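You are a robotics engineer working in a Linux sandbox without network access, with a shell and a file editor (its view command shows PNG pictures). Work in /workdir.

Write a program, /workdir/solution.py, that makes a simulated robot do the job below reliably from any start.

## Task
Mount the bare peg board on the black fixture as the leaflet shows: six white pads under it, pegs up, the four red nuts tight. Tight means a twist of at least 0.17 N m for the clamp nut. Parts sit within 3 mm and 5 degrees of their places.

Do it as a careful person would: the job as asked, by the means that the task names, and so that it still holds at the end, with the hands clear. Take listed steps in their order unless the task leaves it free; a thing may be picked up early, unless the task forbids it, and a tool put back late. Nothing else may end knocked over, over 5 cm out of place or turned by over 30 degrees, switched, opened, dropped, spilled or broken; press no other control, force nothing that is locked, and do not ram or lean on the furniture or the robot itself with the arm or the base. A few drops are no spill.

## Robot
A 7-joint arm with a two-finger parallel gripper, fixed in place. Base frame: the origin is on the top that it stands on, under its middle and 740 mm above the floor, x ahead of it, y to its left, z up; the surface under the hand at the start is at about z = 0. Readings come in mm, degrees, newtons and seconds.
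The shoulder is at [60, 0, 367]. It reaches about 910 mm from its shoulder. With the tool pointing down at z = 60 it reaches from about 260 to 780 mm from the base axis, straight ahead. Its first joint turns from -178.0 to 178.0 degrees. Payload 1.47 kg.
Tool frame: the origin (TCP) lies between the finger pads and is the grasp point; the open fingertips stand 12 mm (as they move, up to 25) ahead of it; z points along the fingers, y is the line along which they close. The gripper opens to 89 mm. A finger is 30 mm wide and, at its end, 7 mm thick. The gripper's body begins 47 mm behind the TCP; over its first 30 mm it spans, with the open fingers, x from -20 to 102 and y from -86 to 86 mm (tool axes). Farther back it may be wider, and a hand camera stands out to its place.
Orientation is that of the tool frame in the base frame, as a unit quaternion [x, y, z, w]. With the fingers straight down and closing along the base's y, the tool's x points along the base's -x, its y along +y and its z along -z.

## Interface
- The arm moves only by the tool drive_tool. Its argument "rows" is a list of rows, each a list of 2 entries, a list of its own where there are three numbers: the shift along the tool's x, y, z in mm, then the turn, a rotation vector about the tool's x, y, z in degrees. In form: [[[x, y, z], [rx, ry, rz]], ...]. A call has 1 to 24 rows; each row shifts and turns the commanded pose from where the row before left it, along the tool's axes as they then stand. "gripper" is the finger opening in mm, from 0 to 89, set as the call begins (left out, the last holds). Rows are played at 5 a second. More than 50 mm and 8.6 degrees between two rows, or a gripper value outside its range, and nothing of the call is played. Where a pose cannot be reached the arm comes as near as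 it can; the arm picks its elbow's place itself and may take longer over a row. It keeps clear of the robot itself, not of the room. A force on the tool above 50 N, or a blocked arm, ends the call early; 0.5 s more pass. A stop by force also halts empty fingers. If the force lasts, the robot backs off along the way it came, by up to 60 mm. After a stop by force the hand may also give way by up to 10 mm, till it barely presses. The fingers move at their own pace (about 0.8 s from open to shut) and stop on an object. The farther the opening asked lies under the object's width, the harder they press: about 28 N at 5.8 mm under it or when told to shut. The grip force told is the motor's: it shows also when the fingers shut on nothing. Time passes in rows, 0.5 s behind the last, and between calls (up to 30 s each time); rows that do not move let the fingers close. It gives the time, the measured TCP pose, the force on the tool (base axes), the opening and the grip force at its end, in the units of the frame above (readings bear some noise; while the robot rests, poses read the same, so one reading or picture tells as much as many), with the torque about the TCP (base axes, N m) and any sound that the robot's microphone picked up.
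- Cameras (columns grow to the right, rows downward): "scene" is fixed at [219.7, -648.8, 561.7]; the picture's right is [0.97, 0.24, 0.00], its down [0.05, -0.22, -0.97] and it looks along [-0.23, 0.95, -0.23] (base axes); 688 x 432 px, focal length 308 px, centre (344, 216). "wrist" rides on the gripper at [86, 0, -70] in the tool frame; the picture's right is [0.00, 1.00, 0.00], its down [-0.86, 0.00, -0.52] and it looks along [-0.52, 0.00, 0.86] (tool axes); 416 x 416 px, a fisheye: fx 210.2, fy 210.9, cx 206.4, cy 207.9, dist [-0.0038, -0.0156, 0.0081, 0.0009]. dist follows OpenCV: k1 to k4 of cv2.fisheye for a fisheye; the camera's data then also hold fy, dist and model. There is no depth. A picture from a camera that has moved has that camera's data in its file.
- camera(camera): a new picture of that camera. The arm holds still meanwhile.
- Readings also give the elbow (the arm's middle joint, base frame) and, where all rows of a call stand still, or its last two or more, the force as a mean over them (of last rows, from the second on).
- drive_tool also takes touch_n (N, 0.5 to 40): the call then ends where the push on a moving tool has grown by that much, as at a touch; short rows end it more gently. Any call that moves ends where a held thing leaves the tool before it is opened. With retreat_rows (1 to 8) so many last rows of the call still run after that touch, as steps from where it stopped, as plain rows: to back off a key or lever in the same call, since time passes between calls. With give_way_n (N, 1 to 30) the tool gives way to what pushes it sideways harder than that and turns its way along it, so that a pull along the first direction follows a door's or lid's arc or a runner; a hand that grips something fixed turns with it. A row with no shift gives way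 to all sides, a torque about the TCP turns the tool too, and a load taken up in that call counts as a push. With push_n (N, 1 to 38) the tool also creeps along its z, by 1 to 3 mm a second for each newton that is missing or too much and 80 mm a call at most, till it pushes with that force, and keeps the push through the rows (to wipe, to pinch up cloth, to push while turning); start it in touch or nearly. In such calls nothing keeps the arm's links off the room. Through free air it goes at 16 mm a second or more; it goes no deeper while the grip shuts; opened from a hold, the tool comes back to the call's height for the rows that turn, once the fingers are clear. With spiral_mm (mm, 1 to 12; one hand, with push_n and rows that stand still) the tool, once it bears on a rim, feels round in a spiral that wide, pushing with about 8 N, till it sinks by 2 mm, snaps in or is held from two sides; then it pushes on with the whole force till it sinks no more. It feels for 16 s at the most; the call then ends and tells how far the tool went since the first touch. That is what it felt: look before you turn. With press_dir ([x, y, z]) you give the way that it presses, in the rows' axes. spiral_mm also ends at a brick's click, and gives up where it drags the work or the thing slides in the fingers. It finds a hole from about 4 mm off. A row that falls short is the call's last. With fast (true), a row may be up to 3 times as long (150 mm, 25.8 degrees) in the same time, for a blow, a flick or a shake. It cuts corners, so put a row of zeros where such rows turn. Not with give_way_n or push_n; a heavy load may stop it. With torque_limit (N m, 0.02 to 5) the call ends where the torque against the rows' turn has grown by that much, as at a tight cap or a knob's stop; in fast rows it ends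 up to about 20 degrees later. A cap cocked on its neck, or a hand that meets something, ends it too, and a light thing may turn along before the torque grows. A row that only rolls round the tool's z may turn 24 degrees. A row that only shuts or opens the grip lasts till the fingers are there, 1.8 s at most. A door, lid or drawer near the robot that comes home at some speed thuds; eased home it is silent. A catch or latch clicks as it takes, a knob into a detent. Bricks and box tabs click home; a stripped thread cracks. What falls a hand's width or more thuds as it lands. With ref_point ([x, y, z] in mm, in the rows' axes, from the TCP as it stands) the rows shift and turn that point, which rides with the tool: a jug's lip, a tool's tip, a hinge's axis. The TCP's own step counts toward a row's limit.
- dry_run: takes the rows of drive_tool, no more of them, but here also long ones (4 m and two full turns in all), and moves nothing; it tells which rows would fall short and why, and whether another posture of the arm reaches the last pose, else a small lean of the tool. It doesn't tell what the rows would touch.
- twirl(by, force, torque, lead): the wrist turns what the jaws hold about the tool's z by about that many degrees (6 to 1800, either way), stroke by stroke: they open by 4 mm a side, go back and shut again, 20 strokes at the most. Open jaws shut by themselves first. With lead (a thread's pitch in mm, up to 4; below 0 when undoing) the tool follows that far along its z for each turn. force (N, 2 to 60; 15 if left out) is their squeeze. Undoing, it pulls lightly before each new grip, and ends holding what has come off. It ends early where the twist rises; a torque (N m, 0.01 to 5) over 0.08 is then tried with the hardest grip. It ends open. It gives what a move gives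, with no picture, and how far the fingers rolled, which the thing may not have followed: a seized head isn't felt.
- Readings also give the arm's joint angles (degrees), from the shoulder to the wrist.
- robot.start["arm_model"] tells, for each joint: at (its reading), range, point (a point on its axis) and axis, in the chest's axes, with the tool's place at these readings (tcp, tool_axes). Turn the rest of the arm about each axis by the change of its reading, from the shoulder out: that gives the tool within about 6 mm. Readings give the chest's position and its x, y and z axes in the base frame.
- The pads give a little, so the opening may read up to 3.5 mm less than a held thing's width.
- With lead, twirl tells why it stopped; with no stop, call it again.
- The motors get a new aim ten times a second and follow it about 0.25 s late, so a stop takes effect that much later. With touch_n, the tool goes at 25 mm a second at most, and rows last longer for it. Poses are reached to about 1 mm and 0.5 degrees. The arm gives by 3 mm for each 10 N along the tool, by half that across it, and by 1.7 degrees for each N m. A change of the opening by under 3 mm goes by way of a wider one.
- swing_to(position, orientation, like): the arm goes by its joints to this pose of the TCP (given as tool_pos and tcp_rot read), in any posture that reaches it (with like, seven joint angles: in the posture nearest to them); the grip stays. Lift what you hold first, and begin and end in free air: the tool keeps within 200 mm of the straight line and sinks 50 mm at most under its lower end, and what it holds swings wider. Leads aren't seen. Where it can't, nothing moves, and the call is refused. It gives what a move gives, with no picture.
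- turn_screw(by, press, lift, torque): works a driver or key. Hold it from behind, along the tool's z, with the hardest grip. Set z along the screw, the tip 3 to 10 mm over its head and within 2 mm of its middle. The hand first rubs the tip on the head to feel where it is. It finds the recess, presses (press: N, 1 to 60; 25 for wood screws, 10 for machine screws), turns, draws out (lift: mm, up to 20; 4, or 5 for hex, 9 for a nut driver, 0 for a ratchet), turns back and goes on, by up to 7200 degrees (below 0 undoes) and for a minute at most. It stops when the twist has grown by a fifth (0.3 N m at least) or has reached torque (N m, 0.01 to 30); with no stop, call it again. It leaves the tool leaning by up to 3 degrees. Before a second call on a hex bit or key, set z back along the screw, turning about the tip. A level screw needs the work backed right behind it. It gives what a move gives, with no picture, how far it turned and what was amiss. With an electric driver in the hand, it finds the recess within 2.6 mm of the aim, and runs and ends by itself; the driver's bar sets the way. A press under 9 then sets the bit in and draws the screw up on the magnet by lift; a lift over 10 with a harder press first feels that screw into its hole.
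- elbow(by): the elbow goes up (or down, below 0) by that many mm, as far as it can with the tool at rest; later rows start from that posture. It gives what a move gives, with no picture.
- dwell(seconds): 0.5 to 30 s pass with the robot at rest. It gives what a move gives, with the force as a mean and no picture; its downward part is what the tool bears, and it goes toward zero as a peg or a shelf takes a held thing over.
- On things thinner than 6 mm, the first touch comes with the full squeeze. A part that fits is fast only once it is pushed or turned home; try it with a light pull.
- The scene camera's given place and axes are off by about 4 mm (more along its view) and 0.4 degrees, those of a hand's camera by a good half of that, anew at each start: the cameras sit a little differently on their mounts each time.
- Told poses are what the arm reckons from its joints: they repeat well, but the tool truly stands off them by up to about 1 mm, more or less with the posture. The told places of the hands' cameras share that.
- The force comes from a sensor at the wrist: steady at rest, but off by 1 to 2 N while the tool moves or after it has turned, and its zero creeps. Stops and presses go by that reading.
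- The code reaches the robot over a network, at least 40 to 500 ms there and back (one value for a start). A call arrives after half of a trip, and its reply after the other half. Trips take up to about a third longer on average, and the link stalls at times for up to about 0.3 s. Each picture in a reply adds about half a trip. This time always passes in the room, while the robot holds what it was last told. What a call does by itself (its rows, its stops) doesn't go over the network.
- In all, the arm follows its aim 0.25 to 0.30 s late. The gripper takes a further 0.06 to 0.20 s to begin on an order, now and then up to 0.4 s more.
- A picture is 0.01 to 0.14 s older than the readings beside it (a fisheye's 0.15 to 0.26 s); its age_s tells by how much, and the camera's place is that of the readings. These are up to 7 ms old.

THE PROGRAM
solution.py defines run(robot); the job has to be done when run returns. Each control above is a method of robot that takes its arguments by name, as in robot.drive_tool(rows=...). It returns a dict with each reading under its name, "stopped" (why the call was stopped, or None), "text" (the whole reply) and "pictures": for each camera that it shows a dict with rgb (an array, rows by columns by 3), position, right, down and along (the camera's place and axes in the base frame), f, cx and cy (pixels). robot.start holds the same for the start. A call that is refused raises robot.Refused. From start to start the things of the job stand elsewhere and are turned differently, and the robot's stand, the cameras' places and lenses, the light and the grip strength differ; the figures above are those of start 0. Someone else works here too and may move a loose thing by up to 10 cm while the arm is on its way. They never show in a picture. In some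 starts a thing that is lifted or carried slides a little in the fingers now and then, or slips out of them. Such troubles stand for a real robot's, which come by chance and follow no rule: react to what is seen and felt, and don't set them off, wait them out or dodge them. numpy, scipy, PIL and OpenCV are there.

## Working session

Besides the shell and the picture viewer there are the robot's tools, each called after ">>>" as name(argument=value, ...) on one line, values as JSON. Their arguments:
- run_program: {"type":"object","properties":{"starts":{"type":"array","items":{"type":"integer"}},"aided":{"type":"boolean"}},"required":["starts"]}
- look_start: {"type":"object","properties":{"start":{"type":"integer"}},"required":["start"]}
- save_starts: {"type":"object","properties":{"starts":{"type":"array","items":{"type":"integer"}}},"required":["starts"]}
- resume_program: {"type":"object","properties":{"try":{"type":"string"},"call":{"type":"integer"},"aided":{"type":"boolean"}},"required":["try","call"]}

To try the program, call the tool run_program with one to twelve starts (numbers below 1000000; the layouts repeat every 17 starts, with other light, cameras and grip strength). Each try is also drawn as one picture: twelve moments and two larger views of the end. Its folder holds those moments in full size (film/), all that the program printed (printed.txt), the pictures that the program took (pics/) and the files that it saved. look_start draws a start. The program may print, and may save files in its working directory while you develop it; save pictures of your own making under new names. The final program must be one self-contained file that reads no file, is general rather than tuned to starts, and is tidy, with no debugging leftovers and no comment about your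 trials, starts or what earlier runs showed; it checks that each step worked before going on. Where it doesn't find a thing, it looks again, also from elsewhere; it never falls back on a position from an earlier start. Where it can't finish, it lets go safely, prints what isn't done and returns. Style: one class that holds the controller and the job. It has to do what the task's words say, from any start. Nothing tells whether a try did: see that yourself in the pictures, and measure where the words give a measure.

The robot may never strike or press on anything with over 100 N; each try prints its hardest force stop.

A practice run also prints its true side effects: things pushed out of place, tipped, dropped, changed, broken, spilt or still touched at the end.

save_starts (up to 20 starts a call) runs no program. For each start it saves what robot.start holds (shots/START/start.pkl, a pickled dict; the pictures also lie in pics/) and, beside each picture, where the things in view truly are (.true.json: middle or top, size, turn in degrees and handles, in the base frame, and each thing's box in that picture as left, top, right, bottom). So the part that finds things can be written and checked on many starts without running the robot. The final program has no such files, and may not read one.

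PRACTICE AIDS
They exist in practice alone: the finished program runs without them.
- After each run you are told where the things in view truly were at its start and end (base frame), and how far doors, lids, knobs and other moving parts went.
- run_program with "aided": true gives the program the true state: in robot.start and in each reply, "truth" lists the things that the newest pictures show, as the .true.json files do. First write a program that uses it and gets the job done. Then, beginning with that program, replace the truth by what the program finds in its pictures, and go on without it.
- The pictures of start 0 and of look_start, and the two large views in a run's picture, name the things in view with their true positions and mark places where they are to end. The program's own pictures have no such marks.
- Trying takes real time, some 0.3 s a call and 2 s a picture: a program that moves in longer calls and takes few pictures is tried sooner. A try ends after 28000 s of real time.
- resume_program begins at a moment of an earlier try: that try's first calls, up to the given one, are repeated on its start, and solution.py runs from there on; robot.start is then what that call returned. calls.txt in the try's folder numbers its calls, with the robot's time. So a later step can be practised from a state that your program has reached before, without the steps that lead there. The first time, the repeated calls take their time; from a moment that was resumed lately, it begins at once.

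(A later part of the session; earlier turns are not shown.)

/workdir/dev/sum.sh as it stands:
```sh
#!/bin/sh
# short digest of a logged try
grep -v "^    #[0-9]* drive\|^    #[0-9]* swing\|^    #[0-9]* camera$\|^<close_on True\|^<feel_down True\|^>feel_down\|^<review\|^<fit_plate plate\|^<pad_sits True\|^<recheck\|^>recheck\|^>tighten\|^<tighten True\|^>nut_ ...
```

>>> run_program(starts=[1,11,12,14,15,30], aided=true)

```text
start 1: the program ran to its end; ended at 972 s after 475 calls; force stops 0; side effects: none; picture: runs/028_start1/film.png
truly, at the start (base frame, mm): spacer pad middle [488.0, 79.0, 7.0], turned 105.0 degrees; spacer pad middle [196.0, 276.0, 7.0], turned -71.0 degrees; spacer pad middle [278.0, 329.0, 7.0], turned -128.0 degrees; spacer pad middle [496.0, 147.0, 7.0], turned -152.0 degrees; spacer pad middle [363.0, 36.0, 7.0], turned -34.0 degrees; spacer pad middle [347.0, 359.0, 7.0], turned -143.0 degrees; bare peg board middle [785.0, 290.0, 47.0], turned 0.0 degrees; clamp nut middle [587.0, 390.0, 8.0], turned -67.0 degrees; clamp nut middle [323.0, 272.0, 8.0], turned -130.0 degrees; clamp nut middle [666.0, 330.0, 8.0], turned 141.0 degrees; clamp nut middle [649.0, 216.0, 8.0], turned 151.0 degrees; four-stud bridge middle [120.0, 335.0, 12.0], turned 0.0 degrees; brown led block middle [120.0, 215.0, 13.0], turned 0.0 degrees; three-stud bridge middle [65.0, 320.0, 12.0], turned 0.0 degrees; fixture leaflet middle [579.0, 561.0, 133.0], turned 4.0 degrees; black resistor block middle [65.0, 425.0, 12.0], turned 0.0 degrees
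truly, at the end (base frame, mm): spacer pad middle [538.0, 290.0, 19.0], turned 120.0 degrees; spacer pad middle [594.0, 234.0, 19.0], turned -120.0 degrees; spacer pad middle [426.0, 234.0, 19.0], turned 180.0 degrees; spacer pad middle [482.0, 289.0, 19.0], turned -120.0 degrees; spacer pad middle [426.0, 345.0, 19.0], turned 0.0 degrees; spacer pad middle [594.0, 346.0, 19.0], turned -120.0 degrees; bare peg board middle [509.0, 289.0, 26.0], turned 0.0 degrees; clamp nut middle [587.0, 390.0, 8.0], turned -67.0 degrees; clamp nut middle [594.0, 346.0, 34.0], turned -67.0 degrees; clamp nut middle [426.0, 234.0, 34.0], turned -134.0 degrees; clamp nut middle [426.0, 346.0, 34.0], turned -83.0 degrees; fixture leaflet middle [579.0, 561.0, 133.0], turned 4.0 degrees; brown led block middle [120.0, 215.0, 13.0], turned 0.0 degrees
37 camera
<look view n(63,208) n(588,388)
>inspect nut [762.7 339.4   0. ]
    #439 drive 4 {'gripper': 89} t=920.5 p=[696.9, 307.1, 116.2] w=88.7 g=0.2 F=[0.5, -0.1, -0.8] j=[10, 58, 23, 71, -27, 46, 14]   
    #441 camera
<look view n(63,208) n(588,388)
>inspect nut [746.7 239.4   0. ]
    #443 drive 4 {'gripper': 89} t=923.9 p=[678.2, 215.6, 116.6] w=88.7 g=0.0 F=[0.4, 0.1, -0.5] j=[1, 47, 22, 90, -26, 37, 16]   
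    #445 camera
<look view n(63,208) n(588,388)
>inspect nut [682.7 -28.6   0. ]
    #447 drive 7 {'gripper': 89} t=927.8 p=[609.5, -25.4, 115.3] w=88.7 g=0.0 F=[0.2, 0.0, -0.5] j=[-21, 31, 18, 119, -22, 23, 15]   
    #449 camera
<look view n(63,208) n(588,388)
>inspect nut [190.7  43.4   0. ]
    #451 drive 24 {'gripper': 89} t=935.0 p=[300.2, 23.9, 116.1] w=88.7 g=0.2 F=[0.6, -0.2, -1.6] j=[-109, 30, 98, 165, -44, 38, -116]   
    #452 drive 4 {'gripper': 89} t=937.1 p=[261.6, 29.9, 116.4] w=88.7 g=0.0 F=[0.6, 0.0, -1.5] j=[-109, 63, 93, 168, -71, 68, -115]   
    #454 camera
<look view n(63,208) n(588,388)
>inspect nut [418.7 -28.6   0. ]
>unwind
    #455 drive 23  t=944.1 p=[510.8, 288.3, 199.5] w=88.7 g=0.0 F=[0.5, -0.1, -0.1] j=[-22, 41, 64, 109, -44, 59, 29]   
    #456 drive 5  t=945.8 p=[510.5, 288.7, 345.4] w=88.7 g=0.1 F=[0.6, 0.1, -0.3] j=[-28, 33, 77, 98, -33, 77, 22]   
    #457 swing 0  t=948.1 p=[448.9, 249.5, 344.9] w=88.7 g=0.1 F=[0.2, -0.1, -0.9] j=[32, -9, 0, 127, 0, 52, 0]   
    #459 drive 11 {'gripper': 89} t=951.0 p=[411.0, -102.0, 117.2] w=88.7 g=0.0 F=[0.2, -0.3, -0.4] j=[19, 11, -36, 147, 33, 30, -131]   
    #461 camera
<look view n(63,208) n(588,388)
>inspect nut [814.7 323.4   0. ]
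    #463 drive 14 {'gripper': 89} t=956.5 p=[748.7, 294.0, 161.3] w=88.7 g=0.0 F=[0.0, 0.3, -0.5] j=[37, 68, -33, 48, 34, 62, -12]   
    #465 camera
<look view n(63,208) n(588,388)
>inspect nut [210.7 591.4   0. ]
    #467 drive 21 {'gripper': 89} t=963.5 p=[193.8, 521.6, 115.1] w=88.7 g=0.0 F=[0.2, 0.0, -0.7] j=[100, 30, -23, 121, 28, 23, -20]   
    #469 camera
<look view n(63,208) n(588,388)
>inspect nut [118.7 407.4   0. ]
    #471 drive 6 {'gripper': 89} t=967.0 p=[108.1, 335.9, 115.9] w=88.7 g=0.0 F=[0.6, 0.0, -0.8] j=[115, 2, -31, 164, 8, 5, -5]   
    #473 camera
<look view n(63,208) n(588,388)
Not done: the four nuts, the last check (no nut is to be found within reach).
>leave
    #475 drive 11 {'gripper': 89} t=971.6 p=[510.4, 289.2, 199.4] w=88.7 g=0.1 F=[0.0, 0.1, -0.6] j=[75, 30, -48, 110, 28, 52, -19]   
real seconds 889

start 11: the program ran to its end; ended at 1027 s after 383 calls; force stops 0; side effects: none; picture: runs/028_start11/film.png
truly, at the start (base frame, mm): spacer pad middle [285.0, 356.0, 7.0], turned -118.0 degrees; spacer pad middle [535.0, 110.0, 7.0], turned 161.0 degrees; spacer pad middle [632.0, 168.0, 7.0], turned 39.0 degrees; spacer pad middle [409.0, 89.0, 7.0], turned -147.0 degrees; spacer pad middle [369.0, 177.0, 7.0], turned -97.0 degrees; spacer pad middle [370.0, 270.0, 7.0], turned 105.0 degrees; bare peg board middle [785.0, 290.0, 47.0], turned 0.0 degrees; clamp nut middle [257.0, 297.0, 8.0], turned -40.0 degrees; clamp nut middle [675.0, 324.0, 8.0], turned -128.0 degrees; clamp nut middle [428.0, 421.0, 8.0], turned 88.0 degrees; clamp nut middle [513.0, 432.0, 8.0], turned 58.0 degrees; four-stud bridge middle [120.0, 335.0, 12.0], turned 0.0 degrees; black resistor block middle [65.0, 425.0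, 12.0], turned 0.0 degrees; three-stud bridge middle [65.0, 320.0, 12.0], turned 0.0 degrees; brown led block middle [120.0, 215.0, 13.0], turned 0.0 degrees; yellow lamp block middle [10.0, 325.0, 23.0], turned 0.0 degrees
truly, at the end (base frame, mm): spacer pad middle [426.0, 234.0, 19.0], turned -120.0 degrees; spacer pad middle [539.0, 290.0, 19.0], turned -180.0 degrees; spacer pad middle [426.0, 346.0, 19.0], turned 0.0 degrees; spacer pad middle [482.0, 290.0, 19.0], turned -120.0 degrees; spacer pad middle [595.0, 346.0, 19.0], turned -120.0 degrees; spacer pad middle [594.0, 234.0, 19.0], turned 120.0 degrees; bare peg board middle [510.0, 290.0, 26.0], turned 0.0 degrees; clamp nut middle [426.0, 346.0, 34.0], turned 19.0 degrees; clamp nut middle [426.0, 234.0, 34.0], turned -62.0 degrees; clamp nut middle [594.0, 346.0, 34.0], turned 154.0 degrees; clamp nut middle [594.0, 234.0, 34.0], turned 121.0 degrees; fixture leaflet middle [540.0, 574.0, 133.0], turned 0.0 degrees; brown led block middle [120.0, 215.0, 13.0], turned 0.0 degrees
38, 93]  200.0 
    #365 drive 10  t=966.9 p=[595.0, 233.8, 59.4] w=38.0 g=0.1 F=[0.4, 0.5, 0.3] j=[2, 48, 24, 98, -29, 40, -78]   
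    #366 twirl 0 {'by': 200, 'force': 15, 'torque': 0.25, 'lead': 1.0} t=975.7 p=[594.3, 234.8, 59.4] w=36.4 g=0.1 F=[0.1, 0.6, -0.4] j=[37, 46, -15, 99, 18, 37, 92]  200.0 
    #367 drive 10  t=978.4 p=[595.1, 233.3, 59.1] w=36.4 g=0.0 F=[0.6, 0.0, -0.1] j=[2, 49, 24, 98, -28, 40, -79]   
    #368 twirl 0 {'by': 200, 'force': 15, 'torque': 0.25, 'lead': 1.0} t=987.2 p=[594.2, 235.0, 58.9] w=38.0 g=0.1 F=[0.4, 0.5, 0.1] j=[37, 46, -15, 98, 18, 38, 93]  200.0 
    #369 drive 10  t=990.0 p=[594.1, 233.4, 58.7] w=38.0 g=0.1 F=[0.1, 0.4, 0.2] j=[2, 48, 24, 98, -29, 40, -78]   
    #370 twirl 0 {'by': 200, 'force': 15, 'torque': 0.25, 'lead': 1.0} t=1006.6 p=[594.8, 234.3, 57.6] w=36.4 g=0.2 F=[0.3, 0.2, 0.4] j=[21, 45, 3, 99, -3, 36, 17] the twist at the wrist rose to the torque asked for 147.0 
<tighten True 
    #371 drive 5 {'gripper': 37.4} t=1008.3 p=[594.8, 234.3, 57.6] w=36.4 g=0.0 F=[0.4, 0.1, 0.2] j=[21, 45, 3, 99, -3, 36, 17]   
    #372 drive 4  t=1009.9 p=[594.0, 233.9, 93.1] w=36.4 g=0.0 F=[0.0, 0.3, 0.2] j=[21, 40, 3, 100, -3, 39, 17]   
>nut_is_down
    #373 drive 5 {'gripper': 0} t=1012.0 p=[594.1, 233.8, 93.0] w=0.0 g=19.4 F=[0.0, 0.2, 0.2] j=[21, 40, 3, 100, -3, 39, 17]   
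    #374 drive 3  t=1013.3 p=[594.9, 233.9, 75.5] w=0.0 g=19.3 F=[0.5, 0.5, 0.4] j=[21, 43, 3, 100, -3, 38, 17]   
    #375 drive 18 {'touch_n': 2} t=1016.7 p=[594.8, 234.0, 66.6] w=0.0 g=19.2 F=[-0.3, -0.2, 0.2] j=[21, 44, 3, 99, -3, 37, 17] stopped in row 13: the force on the tool changed by as much as was asked; the commanded po  
    #376 drive 5 {'gripper': 89} t=1019.2 p=[594.3, 233.9, 66.8] w=88.8 g=0.0 F=[-0.1, 0.2, -0.3] j=[21, 44, 3, 100, -3, 37, 17]   
    #377 drive 4  t=1020.7 p=[594.4, 233.6, 101.6] w=88.8 g=0.0 F=[-0.4, -0.2, 0.0] j=[21, 40, 3, 100, -3, 40, 17]   
<nut_is_down True 
>recheck_board
    #379 drive 6 {'gripper': 89} t=1022.9 p=[448.2, 250.8, 131.8] w=88.8 g=0.0 F=[-0.2, -0.1, 0.2] j=[23, 15, 9, 139, -8, 16, 6]   
    #381 camera
<locate_board True board [509.4 290.6  25.4] [-0.2  0.3 -0.6] 0.98
<recheck_board view 
<fit_plate plate [510.9 292.2  12. ] -0.08 mount [ 1.  -0.7 -0.4] [-3.  1.  2.] 
<board_sits True 
The board is mounted and its four nuts are tight.
>leave
    #383 drive 4 {'gripper': 89} t=1026.5 p=[509.6, 291.0, 200.3] w=88.8 g=0.1 F=[-0.1, -0.1, 0.1] j=[23, 21, 11, 111, -5, 47, 4]   
real seconds 906

start 12: the program ran to its end; ended at 1044 s after 370 calls; force stops 0; side effects: none; picture: runs/028_start12/film.png
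truly, at the start (base frame, mm): spacer pad middle [643.0, 113.0, 7.0], turned 146.0 degrees; spacer pad middle [383.0, -54.0, 7.0], turned 178.0 degrees; spacer pad middle [320.0, 85.0, 7.0], turned -145.0 degrees; spacer pad middle [302.0, 281.0, 7.0], turned 38.0 degrees; spacer pad middle [302.0, 341.0, 7.0], turned 68.0 degrees; spacer pad middle [464.0, 120.0, 7.0], turned 50.0 degrees; bare peg board middle [785.0, 240.0, 47.0], turned 0.0 degrees; clamp nut middle [466.0, 58.0, 8.0], turned -161.0 degrees; clamp nut middle [530.0, 350.0, 8.0], turned -28.0 degrees; clamp nut middle [371.0, 169.0, 8.0], turned 90.0 degrees; clamp nut middle [647.0, 233.0, 8.0], turned 56.0 degrees
truly, at the end (base frame, mm): spacer pad middle [538.0, 240.0, 19.0], turned -180.0 degrees; spacer pad middle [426.0, 296.0, 19.0], turned -120.0 degrees; spacer pad middle [594.0, 296.0, 19.0], turned -120.0 degrees; spacer pad middle [426.0, 184.0, 19.0], turned 0.0 degrees; spacer pad middle [482.0, 240.0, 19.0], turned 60.0 degrees; spacer pad middle [594.0, 184.0, 19.0], turned 0.0 degrees; bare peg board middle [509.0, 241.0, 26.0], turned 0.0 degrees; clamp nut middle [594.0, 296.0, 34.0], turned -79.0 degrees; clamp nut middle [594.0, 184.0, 34.0], turned 117.0 degrees; clamp nut middle [426.0, 184.0, 34.0], turned 174.0 degrees; clamp nut middle [426.0, 296.0, 34.0], turned -177.0 degrees; fixture leaflet middle [495.0, 495.0, 133.0], turned 0.0 degrees; four-stud bridge middle [120.0, 285.0, 12.0], turned 0.0 degrees; brown led block middle [120.0, 165.0, 13.0], turned 0.0 degrees
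.6 p=[593.5, 184.4, 59.8] w=38.0 g=0.0 F=[0.0, -0.3, -0.2] j=[-3, 45, 24, 104, -30, 37, -81]   
    #353 twirl 0 {'by': 200, 'force': 15, 'torque': 0.25, 'lead': 1.0} t=995.6 p=[594.5, 183.2, 59.5] w=35.5 g=0.1 F=[0.0, -0.2, -0.1] j=[33, 44, -15, 104, 18, 35, 88]  200.0 
    #354 drive 10  t=998.3 p=[594.0, 184.7, 58.7] w=35.5 g=0.1 F=[0.3, -0.1, -0.3] j=[-3, 46, 24, 103, -30, 37, -81]   
    #355 twirl 0 {'by': 200, 'force': 15, 'torque': 0.25, 'lead': 1.0} t=1007.4 p=[594.1, 183.6, 58.1] w=38.0 g=0.0 F=[0.0, -0.2, -0.4] j=[34, 44, -15, 104, 18, 35, 88]  200.0 
    #356 drive 10  t=1010.2 p=[593.6, 183.7, 58.1] w=38.0 g=0.0 F=[0.1, -0.3, -0.1] j=[-4, 46, 24, 104, -30, 37, -82]   
    #357 twirl 0 {'by': 200, 'force': 15, 'torque': 0.25, 'lead': 1.0} t=1022.7 p=[594.0, 183.5, 58.0] w=36.5 g=0.0 F=[0.1, -0.4, -0.4] j=[0, 45, 20, 104, -24, 36, -62] the twist at the wrist rose to the torque asked for 20.0 
<tighten True 
    #358 drive 5 {'gripper': 37.4} t=1024.5 p=[594.0, 183.5, 58.0] w=36.5 g=0.0 F=[0.0, -0.1, -0.3] j=[0, 45, 20, 104, -24, 36, -62]   
    #359 drive 4  t=1026.0 p=[594.2, 183.5, 93.0] w=36.5 g=0.2 F=[0.1, -0.1, -0.3] j=[-1, 40, 22, 105, -22, 39, -63]   
>nut_is_down
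    #360 drive 5 {'gripper': 0} t=1028.2 p=[594.2, 183.5, 92.9] w=0.0 g=17.4 F=[0.0, -0.2, -0.4] j=[-1, 40, 22, 105, -22, 39, -63]   
    #361 drive 3  t=1029.5 p=[594.4, 183.6, 75.5] w=0.0 g=17.0 F=[-0.1, -0.3, -0.5] j=[0, 42, 21, 104, -24, 37, -63]   
    #362 drive 18 {'touch_n': 2} t=1032.8 p=[593.8, 183.3, 67.0] w=0.0 g=17.3 F=[0.0, 0.0, 0.3] j=[0, 43, 20, 104, -24, 37, -62] stopped in row 13: the force on the tool changed by as much as was asked; the commanded po  
    #363 drive 5 {'gripper': 89} t=1035.6 p=[594.1, 183.3, 67.0] w=88.8 g=0.1 F=[0.2, 0.1, 0.0] j=[0, 43, 20, 104, -24, 36, -62]   
    #364 drive 4  t=1037.1 p=[594.3, 183.5, 101.8] w=88.8 g=0.1 F=[0.0, -0.2, 0.0] j=[-1, 39, 22, 105, -22, 40, -64]   
<nut_is_down True 
>recheck_board
    #366 drive 12 {'gripper': 89} t=1040.6 p=[446.2, 207.3, 131.7] w=88.8 g=0.1 F=[0.1, -0.1, 0.0] j=[14, 12, 13, 144, -10, 14, 7]   
    #368 camera
<locate_board True board [509.7 241.3  25.7] [0.1 0.2 0.2] 0.94
<recheck_board view 
<fit_plate plate [511.3 239.6  12. ] 0.09 mount [0.8 2.1 2.2] [-2. -2.  0.] 
<board_sits True 
The board is mounted and its four nuts are tight.
>leave
    #370 drive 4 {'gripper': 89} t=1044.3 p=[510.6, 241.0, 201.0] w=88.8 g=0.1 F=[-0.2, 0.2, -0.2] j=[14, 18, 15, 117, -6, 46, 4]   
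real seconds 926

start 14: the program ran to its end; ended at 1056 s after 439 calls; force stops 0; side effects: none; picture: runs/028_start14/film.png
truly, at the start (base frame, mm): spacer pad middle [428.0, 147.0, 7.0], turned -152.0 degrees; spacer pad middle [329.0, 186.0, 7.0], turned 13.0 degrees; spacer pad middle [569.0, -9.0, 7.0], turned -50.0 degrees; spacer pad middle [388.0, -163.0, 7.0], turned -66.0 degrees; spacer pad middle [227.0, -60.0, 7.0], turned -172.0 degrees; spacer pad middle [311.0, -4.0, 7.0], turned 84.0 degrees; bare peg board middle [689.0, -279.0, 47.0], turned -45.0 degrees; clamp nut middle [525.0, 36.0, 8.0], turned 95.0 degrees; clamp nut middle [340.0, -111.0, 8.0], turned 75.0 degrees; clamp nut middle [778.0, -178.0, 8.0], turned -179.0 degrees; clamp nut middle [348.0, -47.0, 8.0], turned 146.0 degrees; four-stud bridge middle [251.0, 223.0, 12.0], turned -45.0 degrees; fixture leaflet middle [710.0, 79.0, 133.0], turned -44.0 degrees; brown led block middle [166.0, 138.0, 13.0], turned -45.0 degrees; three-stud bridge middle [202.0, 251.0, 12.0], turned -45.0 degrees; black resistor block middle [276.0, 325.0, 12.0], turned -45.0 degrees
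truly, at the end (base frame, mm): spacer pad middle [594.0, -104.0, 19.0], turned 135.0 degrees; spacer pad middle [396.0, -66.0, 19.0], turned -45.0 degrees; spacer pad middle [475.0, 14.0, 19.0], turned -45.0 degrees; spacer pad middle [475.0, -65.0, 19.0], turned -45.0 degrees; spacer pad middle [515.0, -184.0, 19.0], turned -165.0 degrees; spacer pad middle [515.0, -105.0, 19.0], turned 75.0 degrees; bare peg board middle [495.0, -86.0, 26.0], turned -45.0 degrees; clamp nut middle [515.0, -184.0, 34.0], turned -71.0 degrees; clamp nut middle [396.0, -65.0, 34.0], turned 154.0 degrees; clamp nut middle [475.0, 14.0, 34.0], turned -73.0 degrees; clamp nut middle [594.0, -105.0, 34.0], turned -109.0 degrees; fixture leaflet middle [710.0, 79.0, 133.0], turned -44.0 degrees; four-stud bridge middle [251.0, 223.0, 12.0], turned -45.0 degrees; brown led block middle [166.0, 138.0, 13.0], turned -45.0 degrees
]  200.0 
    #421 drive 10  t=998.6 p=[474.3, 13.5, 60.1] w=38.2 g=0.1 F=[-0.1, -0.3, -0.4] j=[-21, 26, 19, 138, -28, 19, -82]   
    #422 twirl 0 {'by': 200, 'force': 15, 'torque': 0.25, 'lead': 1.0} t=1007.4 p=[474.1, 14.0, 59.7] w=36.4 g=0.1 F=[0.0, -0.4, -0.2] j=[24, 26, -18, 139, 24, 18, 79]  200.0 
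    #423 drive 10  t=1010.0 p=[473.9, 13.5, 59.1] w=36.4 g=0.1 F=[-0.1, -0.2, -0.2] j=[-21, 26, 19, 138, -28, 19, -82]   
    #424 twirl 0 {'by': 200, 'force': 15, 'torque': 0.25, 'lead': 1.0} t=1018.8 p=[474.1, 14.4, 58.8] w=38.2 g=0.0 F=[0.0, -0.1, -0.1] j=[24, 26, -18, 139, 24, 18, 80]  200.0 
    #425 drive 10  t=1021.4 p=[474.2, 13.7, 59.2] w=38.2 g=0.0 F=[0.1, -0.3, -0.3] j=[-21, 26, 19, 138, -29, 19, -82]   
    #426 twirl 0 {'by': 200, 'force': 15, 'torque': 0.25, 'lead': 1.0} t=1037.8 p=[473.5, 14.0, 58.4] w=36.4 g=0.0 F=[0.1, -0.2, -0.2] j=[3, 24, -1, 140, 0, 16, 6] the twist at the wrist rose to the torque asked for 144.0 
<tighten True 
    #427 drive 5 {'gripper': 37.4} t=1039.5 p=[473.5, 14.0, 58.4] w=36.4 g=0.1 F=[0.0, -0.2, -0.3] j=[3, 24, -1, 140, 0, 16, 6]   
    #428 drive 4  t=1040.9 p=[473.1, 14.2, 93.8] w=36.4 g=0.0 F=[-0.1, -0.3, 0.0] j=[3, 18, -1, 141, 0, 21, 6]   
>nut_is_down
    #429 drive 5 {'gripper': 0} t=1042.9 p=[473.2, 14.2, 93.7] w=0.0 g=23.3 F=[-0.1, -0.3, 0.2] j=[3, 18, -1, 141, 0, 21, 6]   
    #430 drive 3  t=1044.2 p=[473.2, 14.3, 75.2] w=0.0 g=22.6 F=[0.1, -0.5, -0.2] j=[3, 21, -1, 140, 0, 18, 6]   
    #431 drive 18 {'touch_n': 2} t=1047.5 p=[473.0, 14.3, 66.4] w=0.0 g=22.7 F=[0.1, 0.0, -0.1] j=[3, 23, -1, 140, 0, 17, 6] stopped in row 14: the force on the tool changed by as much as was asked; the commanded po  
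    #432 drive 5 {'gripper': 89} t=1050.0 p=[473.2, 14.5, 66.5] w=88.9 g=0.0 F=[0.1, 0.0, -0.1] j=[3, 23, -1, 140, 0, 17, 6]   
    #433 drive 4  t=1051.4 p=[472.8, 14.6, 101.1] w=88.9 g=0.0 F=[0.2, -0.1, -0.2] j=[3, 16, -1, 141, 0, 22, 6]   
<nut_is_down True 
>recheck_board
    #435 drive 4 {'gripper': 89} t=1053.0 p=[421.8, -70.4, 131.7] w=88.9 g=0.1 F=[0.4, -0.1, 0.0] j=[-4, 2, -6, 158, 1, 10, -1]   
    #437 camera
<locate_board True board [492.8 -84.7  25.9] [-44.6  -0.1  -0.4] 0.98
<recheck_board view 
<fit_plate plate [491.6 -84.3  12. ] 135.29 mount [ 0.7  2.2 -6.4] [ 0.  1. -2.] 
<board_sits True 
The board is mounted and its four nuts are tight.
>leave
    #439 drive 4 {'gripper': 89} t=1056.1 p=[493.2, -83.9, 200.5] w=88.9 g=0.0 F=[0.5, 0.0, 0.2] j=[-4, 6, -6, 133, 1, 41, 0]   
real seconds 948

start 15: the program ran to its end; ended at 1015 s after 376 calls; force stops 0; side effects: none; picture: runs/028_start15/film.png
truly, at the start (base frame, mm): spacer pad middle [479.0, 101.0, 7.0], turned -96.0 degrees; spacer pad middle [364.0, 279.0, 7.0], turned 97.0 degrees; spacer pad middle [381.0, -2.0, 7.0], turned -136.0 degrees; spacer pad middle [283.0, 260.0, 7.0], turned 61.0 degrees; spacer pad middle [380.0, 70.0, 7.0], turned -12.0 degrees; spacer pad middle [275.0, 393.0, 7.0], turned -101.0 degrees; bare peg board middle [785.0, 240.0, 47.0], turned 0.0 degrees; clamp nut middle [422.0, 135.0, 8.0], turned 90.0 degrees; clamp nut middle [280.0, 207.0, 8.0], turned -100.0 degrees; clamp nut middle [577.0, 361.0, 8.0], turned 126.0 degrees; clamp nut middle [554.0, 117.0, 8.0], turned -71.0 degrees; fixture leaflet middle [572.0, 499.0, 133.0], turned 1.0 degrees
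truly, at the end (base frame, mm): spacer pad middle [539.0, 240.0, 19.0], turned -60.0 degrees; spacer pad middle [594.0, 296.0, 19.0], turned 120.0 degrees; spacer pad middle [594.0, 184.0, 19.0], turned -120.0 degrees; spacer pad middle [426.0, 184.0, 19.0], turned 60.0 degrees; spacer pad middle [482.0, 240.0, 19.0], turned 0.0 degrees; spacer pad middle [426.0, 296.0, 19.0], turned 178.0 degrees; bare peg board middle [509.0, 240.0, 26.0], turned 0.0 degrees; clamp nut middle [594.0, 184.0, 34.0], turned 101.0 degrees; clamp nut middle [594.0, 296.0, 34.0], turned -31.0 degrees; clamp nut middle [426.0, 296.0, 34.0], turned -55.0 degrees; clamp nut middle [426.0, 184.0, 34.0], turned 47.0 degrees; fixture leaflet middle [572.0, 499.0, 133.0], turned 1.0 degrees; brown led block middle [120.0, 165.0, 13.0], turned 0.0 degrees
0 
    #358 drive 10  t=956.1 p=[593.2, 184.3, 60.0] w=37.6 g=0.1 F=[-0.7, -0.3, 0.4] j=[-3, 45, 24, 104, -29, 37, -82]   
    #359 twirl 0 {'by': 200, 'force': 15, 'torque': 0.25, 'lead': 1.0} t=965.0 p=[594.3, 182.4, 59.5] w=36.5 g=0.1 F=[-0.5, 0.0, 0.4] j=[33, 43, -15, 104, 18, 35, 87]  200.0 
    #360 drive 10  t=967.6 p=[593.2, 184.0, 59.9] w=36.5 g=0.1 F=[-0.4, -0.1, 0.2] j=[-3, 45, 24, 104, -29, 37, -82]   
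    #361 twirl 0 {'by': 200, 'force': 15, 'torque': 0.25, 'lead': 1.0} t=976.5 p=[594.0, 182.8, 59.2] w=38.1 g=0.0 F=[-0.7, 0.0, 0.3] j=[33, 44, -15, 104, 18, 35, 87]  200.0 
    #362 drive 10  t=979.2 p=[593.2, 184.4, 58.6] w=38.1 g=0.2 F=[-0.2, -0.2, 0.5] j=[-3, 46, 24, 104, -30, 36, -82]   
    #363 twirl 0 {'by': 200, 'force': 15, 'torque': 0.25, 'lead': 1.0} t=995.1 p=[593.9, 183.4, 58.4] w=35.5 g=0.1 F=[-0.8, -0.7, 0.2] j=[17, 42, 2, 105, -2, 33, 16] the twist at the wrist rose to the torque asked for 154.0 
<tighten True 
    #364 drive 5 {'gripper': 37.4} t=996.8 p=[593.9, 183.4, 58.4] w=36.8 g=0.0 F=[-0.7, -0.5, 0.5] j=[17, 42, 2, 105, -2, 33, 16]   
    #365 drive 4  t=998.3 p=[593.5, 183.2, 93.9] w=36.8 g=0.0 F=[-0.8, -0.2, 0.1] j=[17, 37, 2, 106, -2, 37, 15]   
>nut_is_down
    #366 drive 5 {'gripper': 0} t=1000.7 p=[593.5, 183.2, 93.8] w=0.0 g=22.4 F=[-0.9, -0.3, 0.2] j=[17, 38, 2, 106, -2, 37, 15]   
    #367 drive 3  t=1002.0 p=[594.1, 183.4, 75.0] w=0.0 g=23.0 F=[-1.0, -0.2, 0.2] j=[17, 40, 2, 105, -2, 35, 15]   
    #368 drive 18 {'touch_n': 2} t=1005.2 p=[594.0, 183.5, 66.5] w=0.0 g=22.5 F=[0.3, 0.0, 0.6] j=[17, 41, 2, 105, -2, 34, 16] stopped in row 13: the force on the tool changed by as much as was asked; the commanded po  
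    #369 drive 5 {'gripper': 89} t=1007.9 p=[593.7, 183.4, 66.2] w=88.8 g=0.0 F=[0.4, -0.3, 0.2] j=[17, 41, 2, 105, -2, 34, 15]   
    #370 drive 4  t=1009.4 p=[593.4, 183.3, 101.4] w=88.8 g=0.1 F=[0.2, 0.2, 0.0] j=[17, 36, 2, 106, -2, 38, 15]   
<nut_is_down True 
>recheck_board
    #372 drive 5 {'gripper': 89} t=1011.3 p=[445.8, 204.8, 131.8] w=88.8 g=0.1 F=[0.4, 0.0, 0.1] j=[19, 12, 8, 145, -6, 14, 4]   
    #374 camera
<locate_board True board [510.1 239.5  25.8] [ 0.  -0.1 -0.2] 0.88
<recheck_board view 
<fit_plate plate [510.9 238.1  12. ] -0.04 mount [1.7 2.3 0.7] [-2. -2.  0.] 
<board_sits True 
The board is mounted and its four nuts are tight.
>leave
    #376 drive 4 {'gripper': 89} t=1014.6 p=[511.2, 239.3, 200.5] w=88.8 g=0.1 F=[0.1, 0.1, -0.4] j=[19, 17, 10, 117, -4, 46, 3]   
real seconds 927

start 30: the program ran to its end; ended at 1066 s after 415 calls; force stops 0; side effects: none; picture: runs/028_start30/film.png
truly, at the start (base frame, mm): spacer pad middle [292.0, 125.0, 7.0], turned -20.0 degrees; spacer pad middle [237.0, 15.0, 7.0], turned 165.0 degrees; spacer pad middle [457.0, 273.0, 7.0], turned -83.0 degrees; spacer pad middle [335.0, 199.0, 7.0], turned -172.0 degrees; spacer pad middle [526.0, 154.0, 7.0], turned 28.0 degrees; spacer pad middle [444.0, -132.0, 7.0], turned 0.0 degrees; bare peg board middle [216.0, -195.0, 47.0], turned -135.0 degrees; clamp nut middle [357.0, -171.0, 8.0], turned -111.0 degrees; clamp nut middle [587.0, 133.0, 8.0], turned -116.0 degrees; clamp nut middle [252.0, -275.0, 8.0], turned 146.0 degrees; clamp nut middle [173.0, -274.0, 8.0], turned 105.0 degrees; brown led block middle [633.0, 329.0, 13.0], turned -135.0 degrees; three-stud bridge middle [672.0, 368.0, 12.0], turned -135.0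 degrees
truly, at the end (base frame, mm): spacer pad middle [430.0, 20.0, 19.0], turned -15.0 degrees; spacer pad middle [509.0, 20.0, 19.0], turned 165.0 degrees; spacer pad middle [391.0, -99.0, 19.0], turned -135.0 degrees; spacer pad middle [390.0, -20.0, 19.0], turned 165.0 degrees; spacer pad middle [430.0, 99.0, 19.0], turned 45.0 degrees; spacer pad middle [311.0, -19.0, 19.0], turned -135.0 degrees; bare peg board middle [411.0, 0.0, 26.0], turned -135.0 degrees; clamp nut middle [430.0, 99.0, 34.0], turned 16.0 degrees; clamp nut middle [390.0, -99.0, 34.0], turned -63.0 degrees; clamp nut middle [311.0, -20.0, 34.0], turned -84.0 degrees; clamp nut middle [509.0, 20.0, 34.0], turned -35.0 degrees; fixture leaflet middle [598.0, -181.0, 133.0], turned -136.0 degrees; four-stud bridge middle [718.0, 244.0, 12.0], turned -135.0 degrees; brown led block middle [633.0, 329.0, 13.0], turned -135.0 degrees
 25, 23, 80]  200.0 
    #397 drive 10  t=1006.6 p=[509.4, 18.8, 59.9] w=38.1 g=0.1 F=[0.0, -0.2, 0.2] j=[-20, 30, 20, 131, -26, 23, -84]   
    #398 twirl 0 {'by': 200, 'force': 15, 'torque': 0.25, 'lead': 1.0} t=1015.6 p=[509.3, 19.9, 60.4] w=36.3 g=0.1 F=[-0.4, 0.5, 0.3] j=[23, 30, -18, 131, 25, 22, 80]  200.0 
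    #399 drive 10  t=1018.2 p=[510.2, 19.3, 59.5] w=36.3 g=0.0 F=[0.1, 0.4, 0.2] j=[-20, 30, 20, 131, -26, 23, -84]   
    #400 twirl 0 {'by': 200, 'force': 15, 'torque': 0.25, 'lead': 1.0} t=1027.2 p=[509.8, 20.1, 59.5] w=38.1 g=0.0 F=[0.2, 0.1, -0.1] j=[23, 30, -18, 131, 25, 22, 79]  200.0 
    #401 drive 10  t=1029.9 p=[509.1, 19.1, 58.7] w=38.1 g=0.1 F=[-0.6, 0.0, 0.4] j=[-20, 30, 20, 131, -26, 22, -83]   
    #402 twirl 0 {'by': 200, 'force': 15, 'torque': 0.25, 'lead': 1.0} t=1046.8 p=[510.0, 19.6, 58.3] w=36.3 g=0.1 F=[-0.2, 0.3, -0.2] j=[5, 28, -2, 132, 4, 21, 13] the twist at the wrist rose to the torque asked for 166.0 
<tighten True 
    #403 drive 5 {'gripper': 37.4} t=1048.4 p=[510.0, 19.6, 58.3] w=36.3 g=0.1 F=[-0.2, 0.3, 0.2] j=[5, 28, -2, 132, 4, 21, 13]   
    #404 drive 4  t=1049.8 p=[510.4, 19.2, 93.3] w=36.3 g=0.1 F=[-0.1, 0.3, 0.0] j=[6, 22, -3, 132, 4, 26, 14]   
>nut_is_down
    #405 drive 5 {'gripper': 0} t=1052.3 p=[510.4, 19.2, 93.3] w=0.0 g=18.1 F=[-0.3, 0.4, -0.2] j=[6, 22, -3, 132, 4, 26, 14]   
    #406 drive 3  t=1053.5 p=[510.3, 19.4, 75.5] w=0.0 g=17.8 F=[-0.5, 0.1, 0.3] j=[5, 26, -3, 132, 4, 23, 13]   
    #407 drive 18 {'touch_n': 2} t=1056.6 p=[510.3, 19.5, 67.2] w=0.0 g=17.6 F=[0.3, 0.0, 0.6] j=[5, 27, -3, 132, 4, 22, 13] stopped in row 12: the force on the tool changed by as much as was asked; the commanded po  
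    #408 drive 5 {'gripper': 89} t=1059.0 p=[510.9, 19.3, 66.4] w=88.8 g=0.0 F=[0.3, -0.3, 0.0] j=[5, 27, -3, 132, 4, 22, 13]   
    #409 drive 4  t=1060.5 p=[510.2, 19.1, 102.4] w=88.8 g=0.2 F=[0.2, 0.1, 0.0] j=[6, 21, -3, 132, 3, 27, 14]   
<nut_is_down True 
>recheck_board
    #411 drive 6 {'gripper': 89} t=1062.5 p=[338.1, -0.0, 132.7] w=88.8 g=0.2 F=[0.0, -0.1, -0.1] j=[3, -14, -5, 176, -6, 8, 4]   
    #413 camera
<locate_board True board [410.9  -0.2  26.6] [45.  -0.1  0.1] 0.90
<recheck_board view 
<fit_plate plate [409.7  -0.1  12. ] 44.65 mount [ 3.   1.2 -3.5] [1. 4. 0.] 
<board_sits True 
The board is mounted and its four nuts are tight.
>leave
    #415 drive 4 {'gripper': 89} t=1065.6 p=[410.6, 0.3, 200.1] w=88.8 g=0.0 F=[0.2, -0.2, 0.2] j=[6, -10, -6, 151, -2, 39, 1]   
real seconds 972
```

```bash
cd /workdir; cat dev/replay.py; cat dev/r2.py | head -30; sh dev/sum.sh runs/028_start1 150 | grep -v "twirl\|^<held_slide\|^<fit_plate" | head -120
```

```text
"""Re-run a logged try's own program on its logged replies, up to a call; returns (module, job)."""
import pickle, types, io, contextlib
import numpy as np
class Stop(BaseException): pass
def replay(folder, upto, source=None):
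    L = pickle.load(open(f'{folder}/log.pkl', 'rb'))
    src = open(source or f'{folder}/solution.py').read().split('# ---- development log')[0]
    m = types.ModuleType('m'); exec(compile(src, 'prog', 'exec'), m.__dict__)
    class R:
        start = L[0][2]; n = 0
        class Refused(Exception): pass
        def __getattr__(s, name):
            def call(**k):
                s.n += 1
                if s.n > upto: raise Stop
                assert L[s.n][0] == name, (s.n, name, L[s.n][0])
                if isinstance(L[s.n][2], str): raise s.Refused
                return L[s.n][2]
            return call
    j = m.PegBoardJob(R())
    try: j.run()
    except Stop: pass
    np.set_printoptions(precision=1, suppress=True, linewidth=200)
    return m, j, L
def chart_png(m, j, name='dev/a.png'):
    import cv2
    img = np.uint8(np.clip(255 - (j.clutter < 0).sum(0) * 10 - 60 * (j.clutter[0] < 0), 0, 255)); img = cv2.cvtColor(img, cv2.COLOR_GRAY2BGR)
    img[m.distance(j.cells + [0, 0, 10], j.fittings()) < 0] = (255, 150, 0); img[m.distance(j.cells + [0, 0, 70], j.fittings()) < 0] = (150, 150, 0)
    for p in j.loose: cv2.circle(img, tuple(map(int, j.cell(p.foot))), 4, (0, 0, 255) if p.kind is m.NUT else (0, 180, 0), -1)
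    cv2.circle(img, tuple(map(int, j.cell(j.position))), 6, (255, 0, 255), 1)
    cv2.imwrite(name, cv2.resize(img[::-1], None, fx=2.5, fy=2.5, interpolation=cv2.INTER_NEAREST))
import sys; sys.path.insert(0,'dev')
from replay import *
m,j,L=replay('runs/020_start13',173); globals().update({k:v for k,v in m.__dict__.items() if not k.startswith('__')})
self=j
print(j.board.centre, yaw_of(j.board.axes), j.plate)
yaw = yaw_of(self.board.axes)
seat = Record(centre=self.at((0, 0), FACE_SEATED), axes=spin(yaw + wrap(self.plate.yaw - yaw, 180)))
for flip in (0,180):
  seat2=Record(centre=seat.centre,axes=seat.axes@spin(flip))
  for side in range(0,360,90):
    ends = [shifted(self.board_grasp(board, side), 12 * UP) for board in (self.board, seat2)]
    way = between(*ends, 20)
    print(flip, side, ends[0], ends[1]); print('   strain', strain(way).round()); print('   clear', self.clearance(way,44).round())
chart_png(m,j)
<locate_board True board [784.8 288.2  46.6] [-0.2 -0.2 -0.1] 0.82
>thread_on pad (28, 0)
<look view p(278,329) p(347,359) n(666,329) n(588,388) n(649,215) p(362,35) n(323,271) p(487,77) p(496,146)
>close_on pad@[487.4  77.1   0. ] [487.4  77.1  26.7  15.1   0.    0. ] 45.0
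>thread_on pad (-28, 0)
<look view p(278,329) p(347,359) n(666,329) n(588,388) n(649,215) p(362,35) n(323,271) p(496,146)
>close_on pad@[496.3 145.8   0. ] [496.3 145.8  26.7 358.4   0.    0. ] 45.0
<look view p(278,329) p(347,359) n(666,329) n(588,388) n(649,215) p(362,35) n(323,271)
>thread_on pad (84, 56)
<look view p(278,329) n(666,329) n(588,388) n(649,215) p(362,35) p(347,359) n(322,271)
>close_on pad@[347.1 358.6   0. ] [347.1 358.6  26.7  67.6   0.    0. ] 45.0
>thread_on pad (-84, -56)
<look view n(666,329) n(588,388) n(649,215) p(362,35) n(322,271) p(278,329)
>close_on pad@[278.  328.7   0. ] [278.  328.7  26.7  82.2   0.    0. ] 45.0
>thread_on pad (-84, 56)
<look view n(666,329) n(588,388) n(649,215) n(322,271) p(363,35)
>close_on pad@[363.   35.4   0. ] [363.   35.4  26.7 356.2   0.    0. ] 45.0
>settle
>thread_on pad (84, -56)
>search pad
<look view n(666,329) n(588,388) n(649,215) p(196,276) n(322,271) n(63,208)
>close_on pad@[195.8 275.8   0. ] [195.8 275.8  26.7  79.4   0.    0. ] 45.0
<look view n(666,329) n(588,388) n(649,215) n(322,271) n(63,208)
<locate_board True board [784.9 288.   46.7] [-0.1 -0.1 -0.1] 0.83
>grip_board board [510.1 288.6  26. ] [-0.1  0.   0. ] 0.00
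<locate_board True board [785.  288.   47.7] [-0.1  0.2 -0.1] 0.74
<grip_board True 
>set_board board [510.1 288.6  26. ] [-0.1  0.   0. ] 0.00
<locate_board True board [510.6 287.8  60.3] [-0.2  0.2  0. ] 0.83
<locate_board True board [509.8 288.8  48.9] [-0.2 -0.1 -0.2] 0.87
<locate_board True board [508.9 287.8  25.4] [-0.2  0.4 -0.7] 1.09
<board_sits True 
>thread_on nut (84, 56)
<look view n(666,329) n(588,388) n(649,215) n(63,208) n(323,271)
>close_on nut@[322.7 271.1   0. ] [322.7 271.1  30.4  45.    0.    0. ] 37.4
<nut_is_down True 
>thread_on nut (-84, -56)
<look view n(588,388) n(649,215) n(63,208) n(666,329)
>close_on nut@[666.4 328.8   0. ] [666.4 328.8  30.4  30.    0.    0. ] 37.4
<nut_is_down True 
>thread_on nut (-84, 56)
<look view n(588,388) n(63,208) n(649,215)
>close_on nut@[649.  215.1   0. ] [649.  215.1  30.4   0.    0.    0. ] 37.4
<nut_is_down True 
>thread_on nut (84, -56)
>search nut
<look view n(588,388) n(63,208)
<look view n(588,388) n(63,208)
<look view n(588,388) n(63,208)
<look view n(588,388) n(63,208)
<look view n(588,388) n(63,208)
<look view n(588,388) n(63,208)
<look view n(588,388) n(63,208)
<look view n(588,388) n(63,208)
<look view n(588,388) n(63,208)
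<look view n(588,388) n(63,208)
<look view n(588,388) n(63,208)
<look view n(63,208) n(588,388)
<look view n(63,208) n(588,388)
<look view n(63,208) n(588,388)
<look view n(63,208) n(588,388)
<look view n(63,208) n(588,388)
>inspect nut [514.7 291.4   0. ]
<look view n(63,208) n(588,388)
>inspect nut [346.7 307.4   0. ]
<look view n(63,208) n(588,388)
>inspect nut [446.7 123.4   0. ]
<look view n(63,208) n(588,388)
>inspect nut [634.7  99.4   0. ]
<look view n(63,208) n(588,388)
>inspect nut [674.7 359.4   0. ]
<look view n(63,208) n(588,388)
>inspect nut [762.7 287.4   0. ]
<look view n(63,208) n(588,388)
>inspect nut [826.7 271.4   0. ]
<look view n(63,208) n(588,388)
>inspect nut [806.7  43.4   0. ]
<look view n(63,208) n(588,388)
>inspect nut [530.7 -28.6   0. ]
<look view n(63,208) n(588,388)
>inspect nut [326.7  -8.6   0. ]
<look view n(63,208) n(588,388)
>inspect nut [214.7 163.4   0. ]
<look view n(63,208) n(588,388)
>inspect nut [150.7 319.4   0. ]
<look view n(63,208) n(588,388)
>inspect nut [254.7 483.4   0. ]
<look view n(63,208) n(588,388)
>inspect nut [406.7 367.4   0. ]
<look view n(63,208) n(588,388)
>inspect nut [878.7 419.4   0. ]
<look view n(63,208) n(588,388)
>inspect nut [762.7 339.4   0. ]
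<look view n(63,208) n(588,388)
>inspect nut [746.7 239.4   0. ]
<look view n(63,208) n(588,388)
>inspect nut [682.7 -28.6   0. ]
<look view n(63,208) n(588,388)
>inspect nut [190.7  43.4   0. ]
<look view n(63,208) n(588,388)
>inspect nut [418.7 -28.6   0. ]
>unwind
<look view n(63,208) n(588,388)
>inspect nut [814.7 323.4   0. ]
<look view n(63,208) n(588,388)
>inspect nut [210.7 591.4   0. ]
<look view n(63,208) n(588,388)
>inspect nut [118.7 407.4   0. ]
<look view n(63,208) n(588,388)
Not done: the four nuts, the last check (no nut is to be found within reach).
>leave
real seconds 889
```

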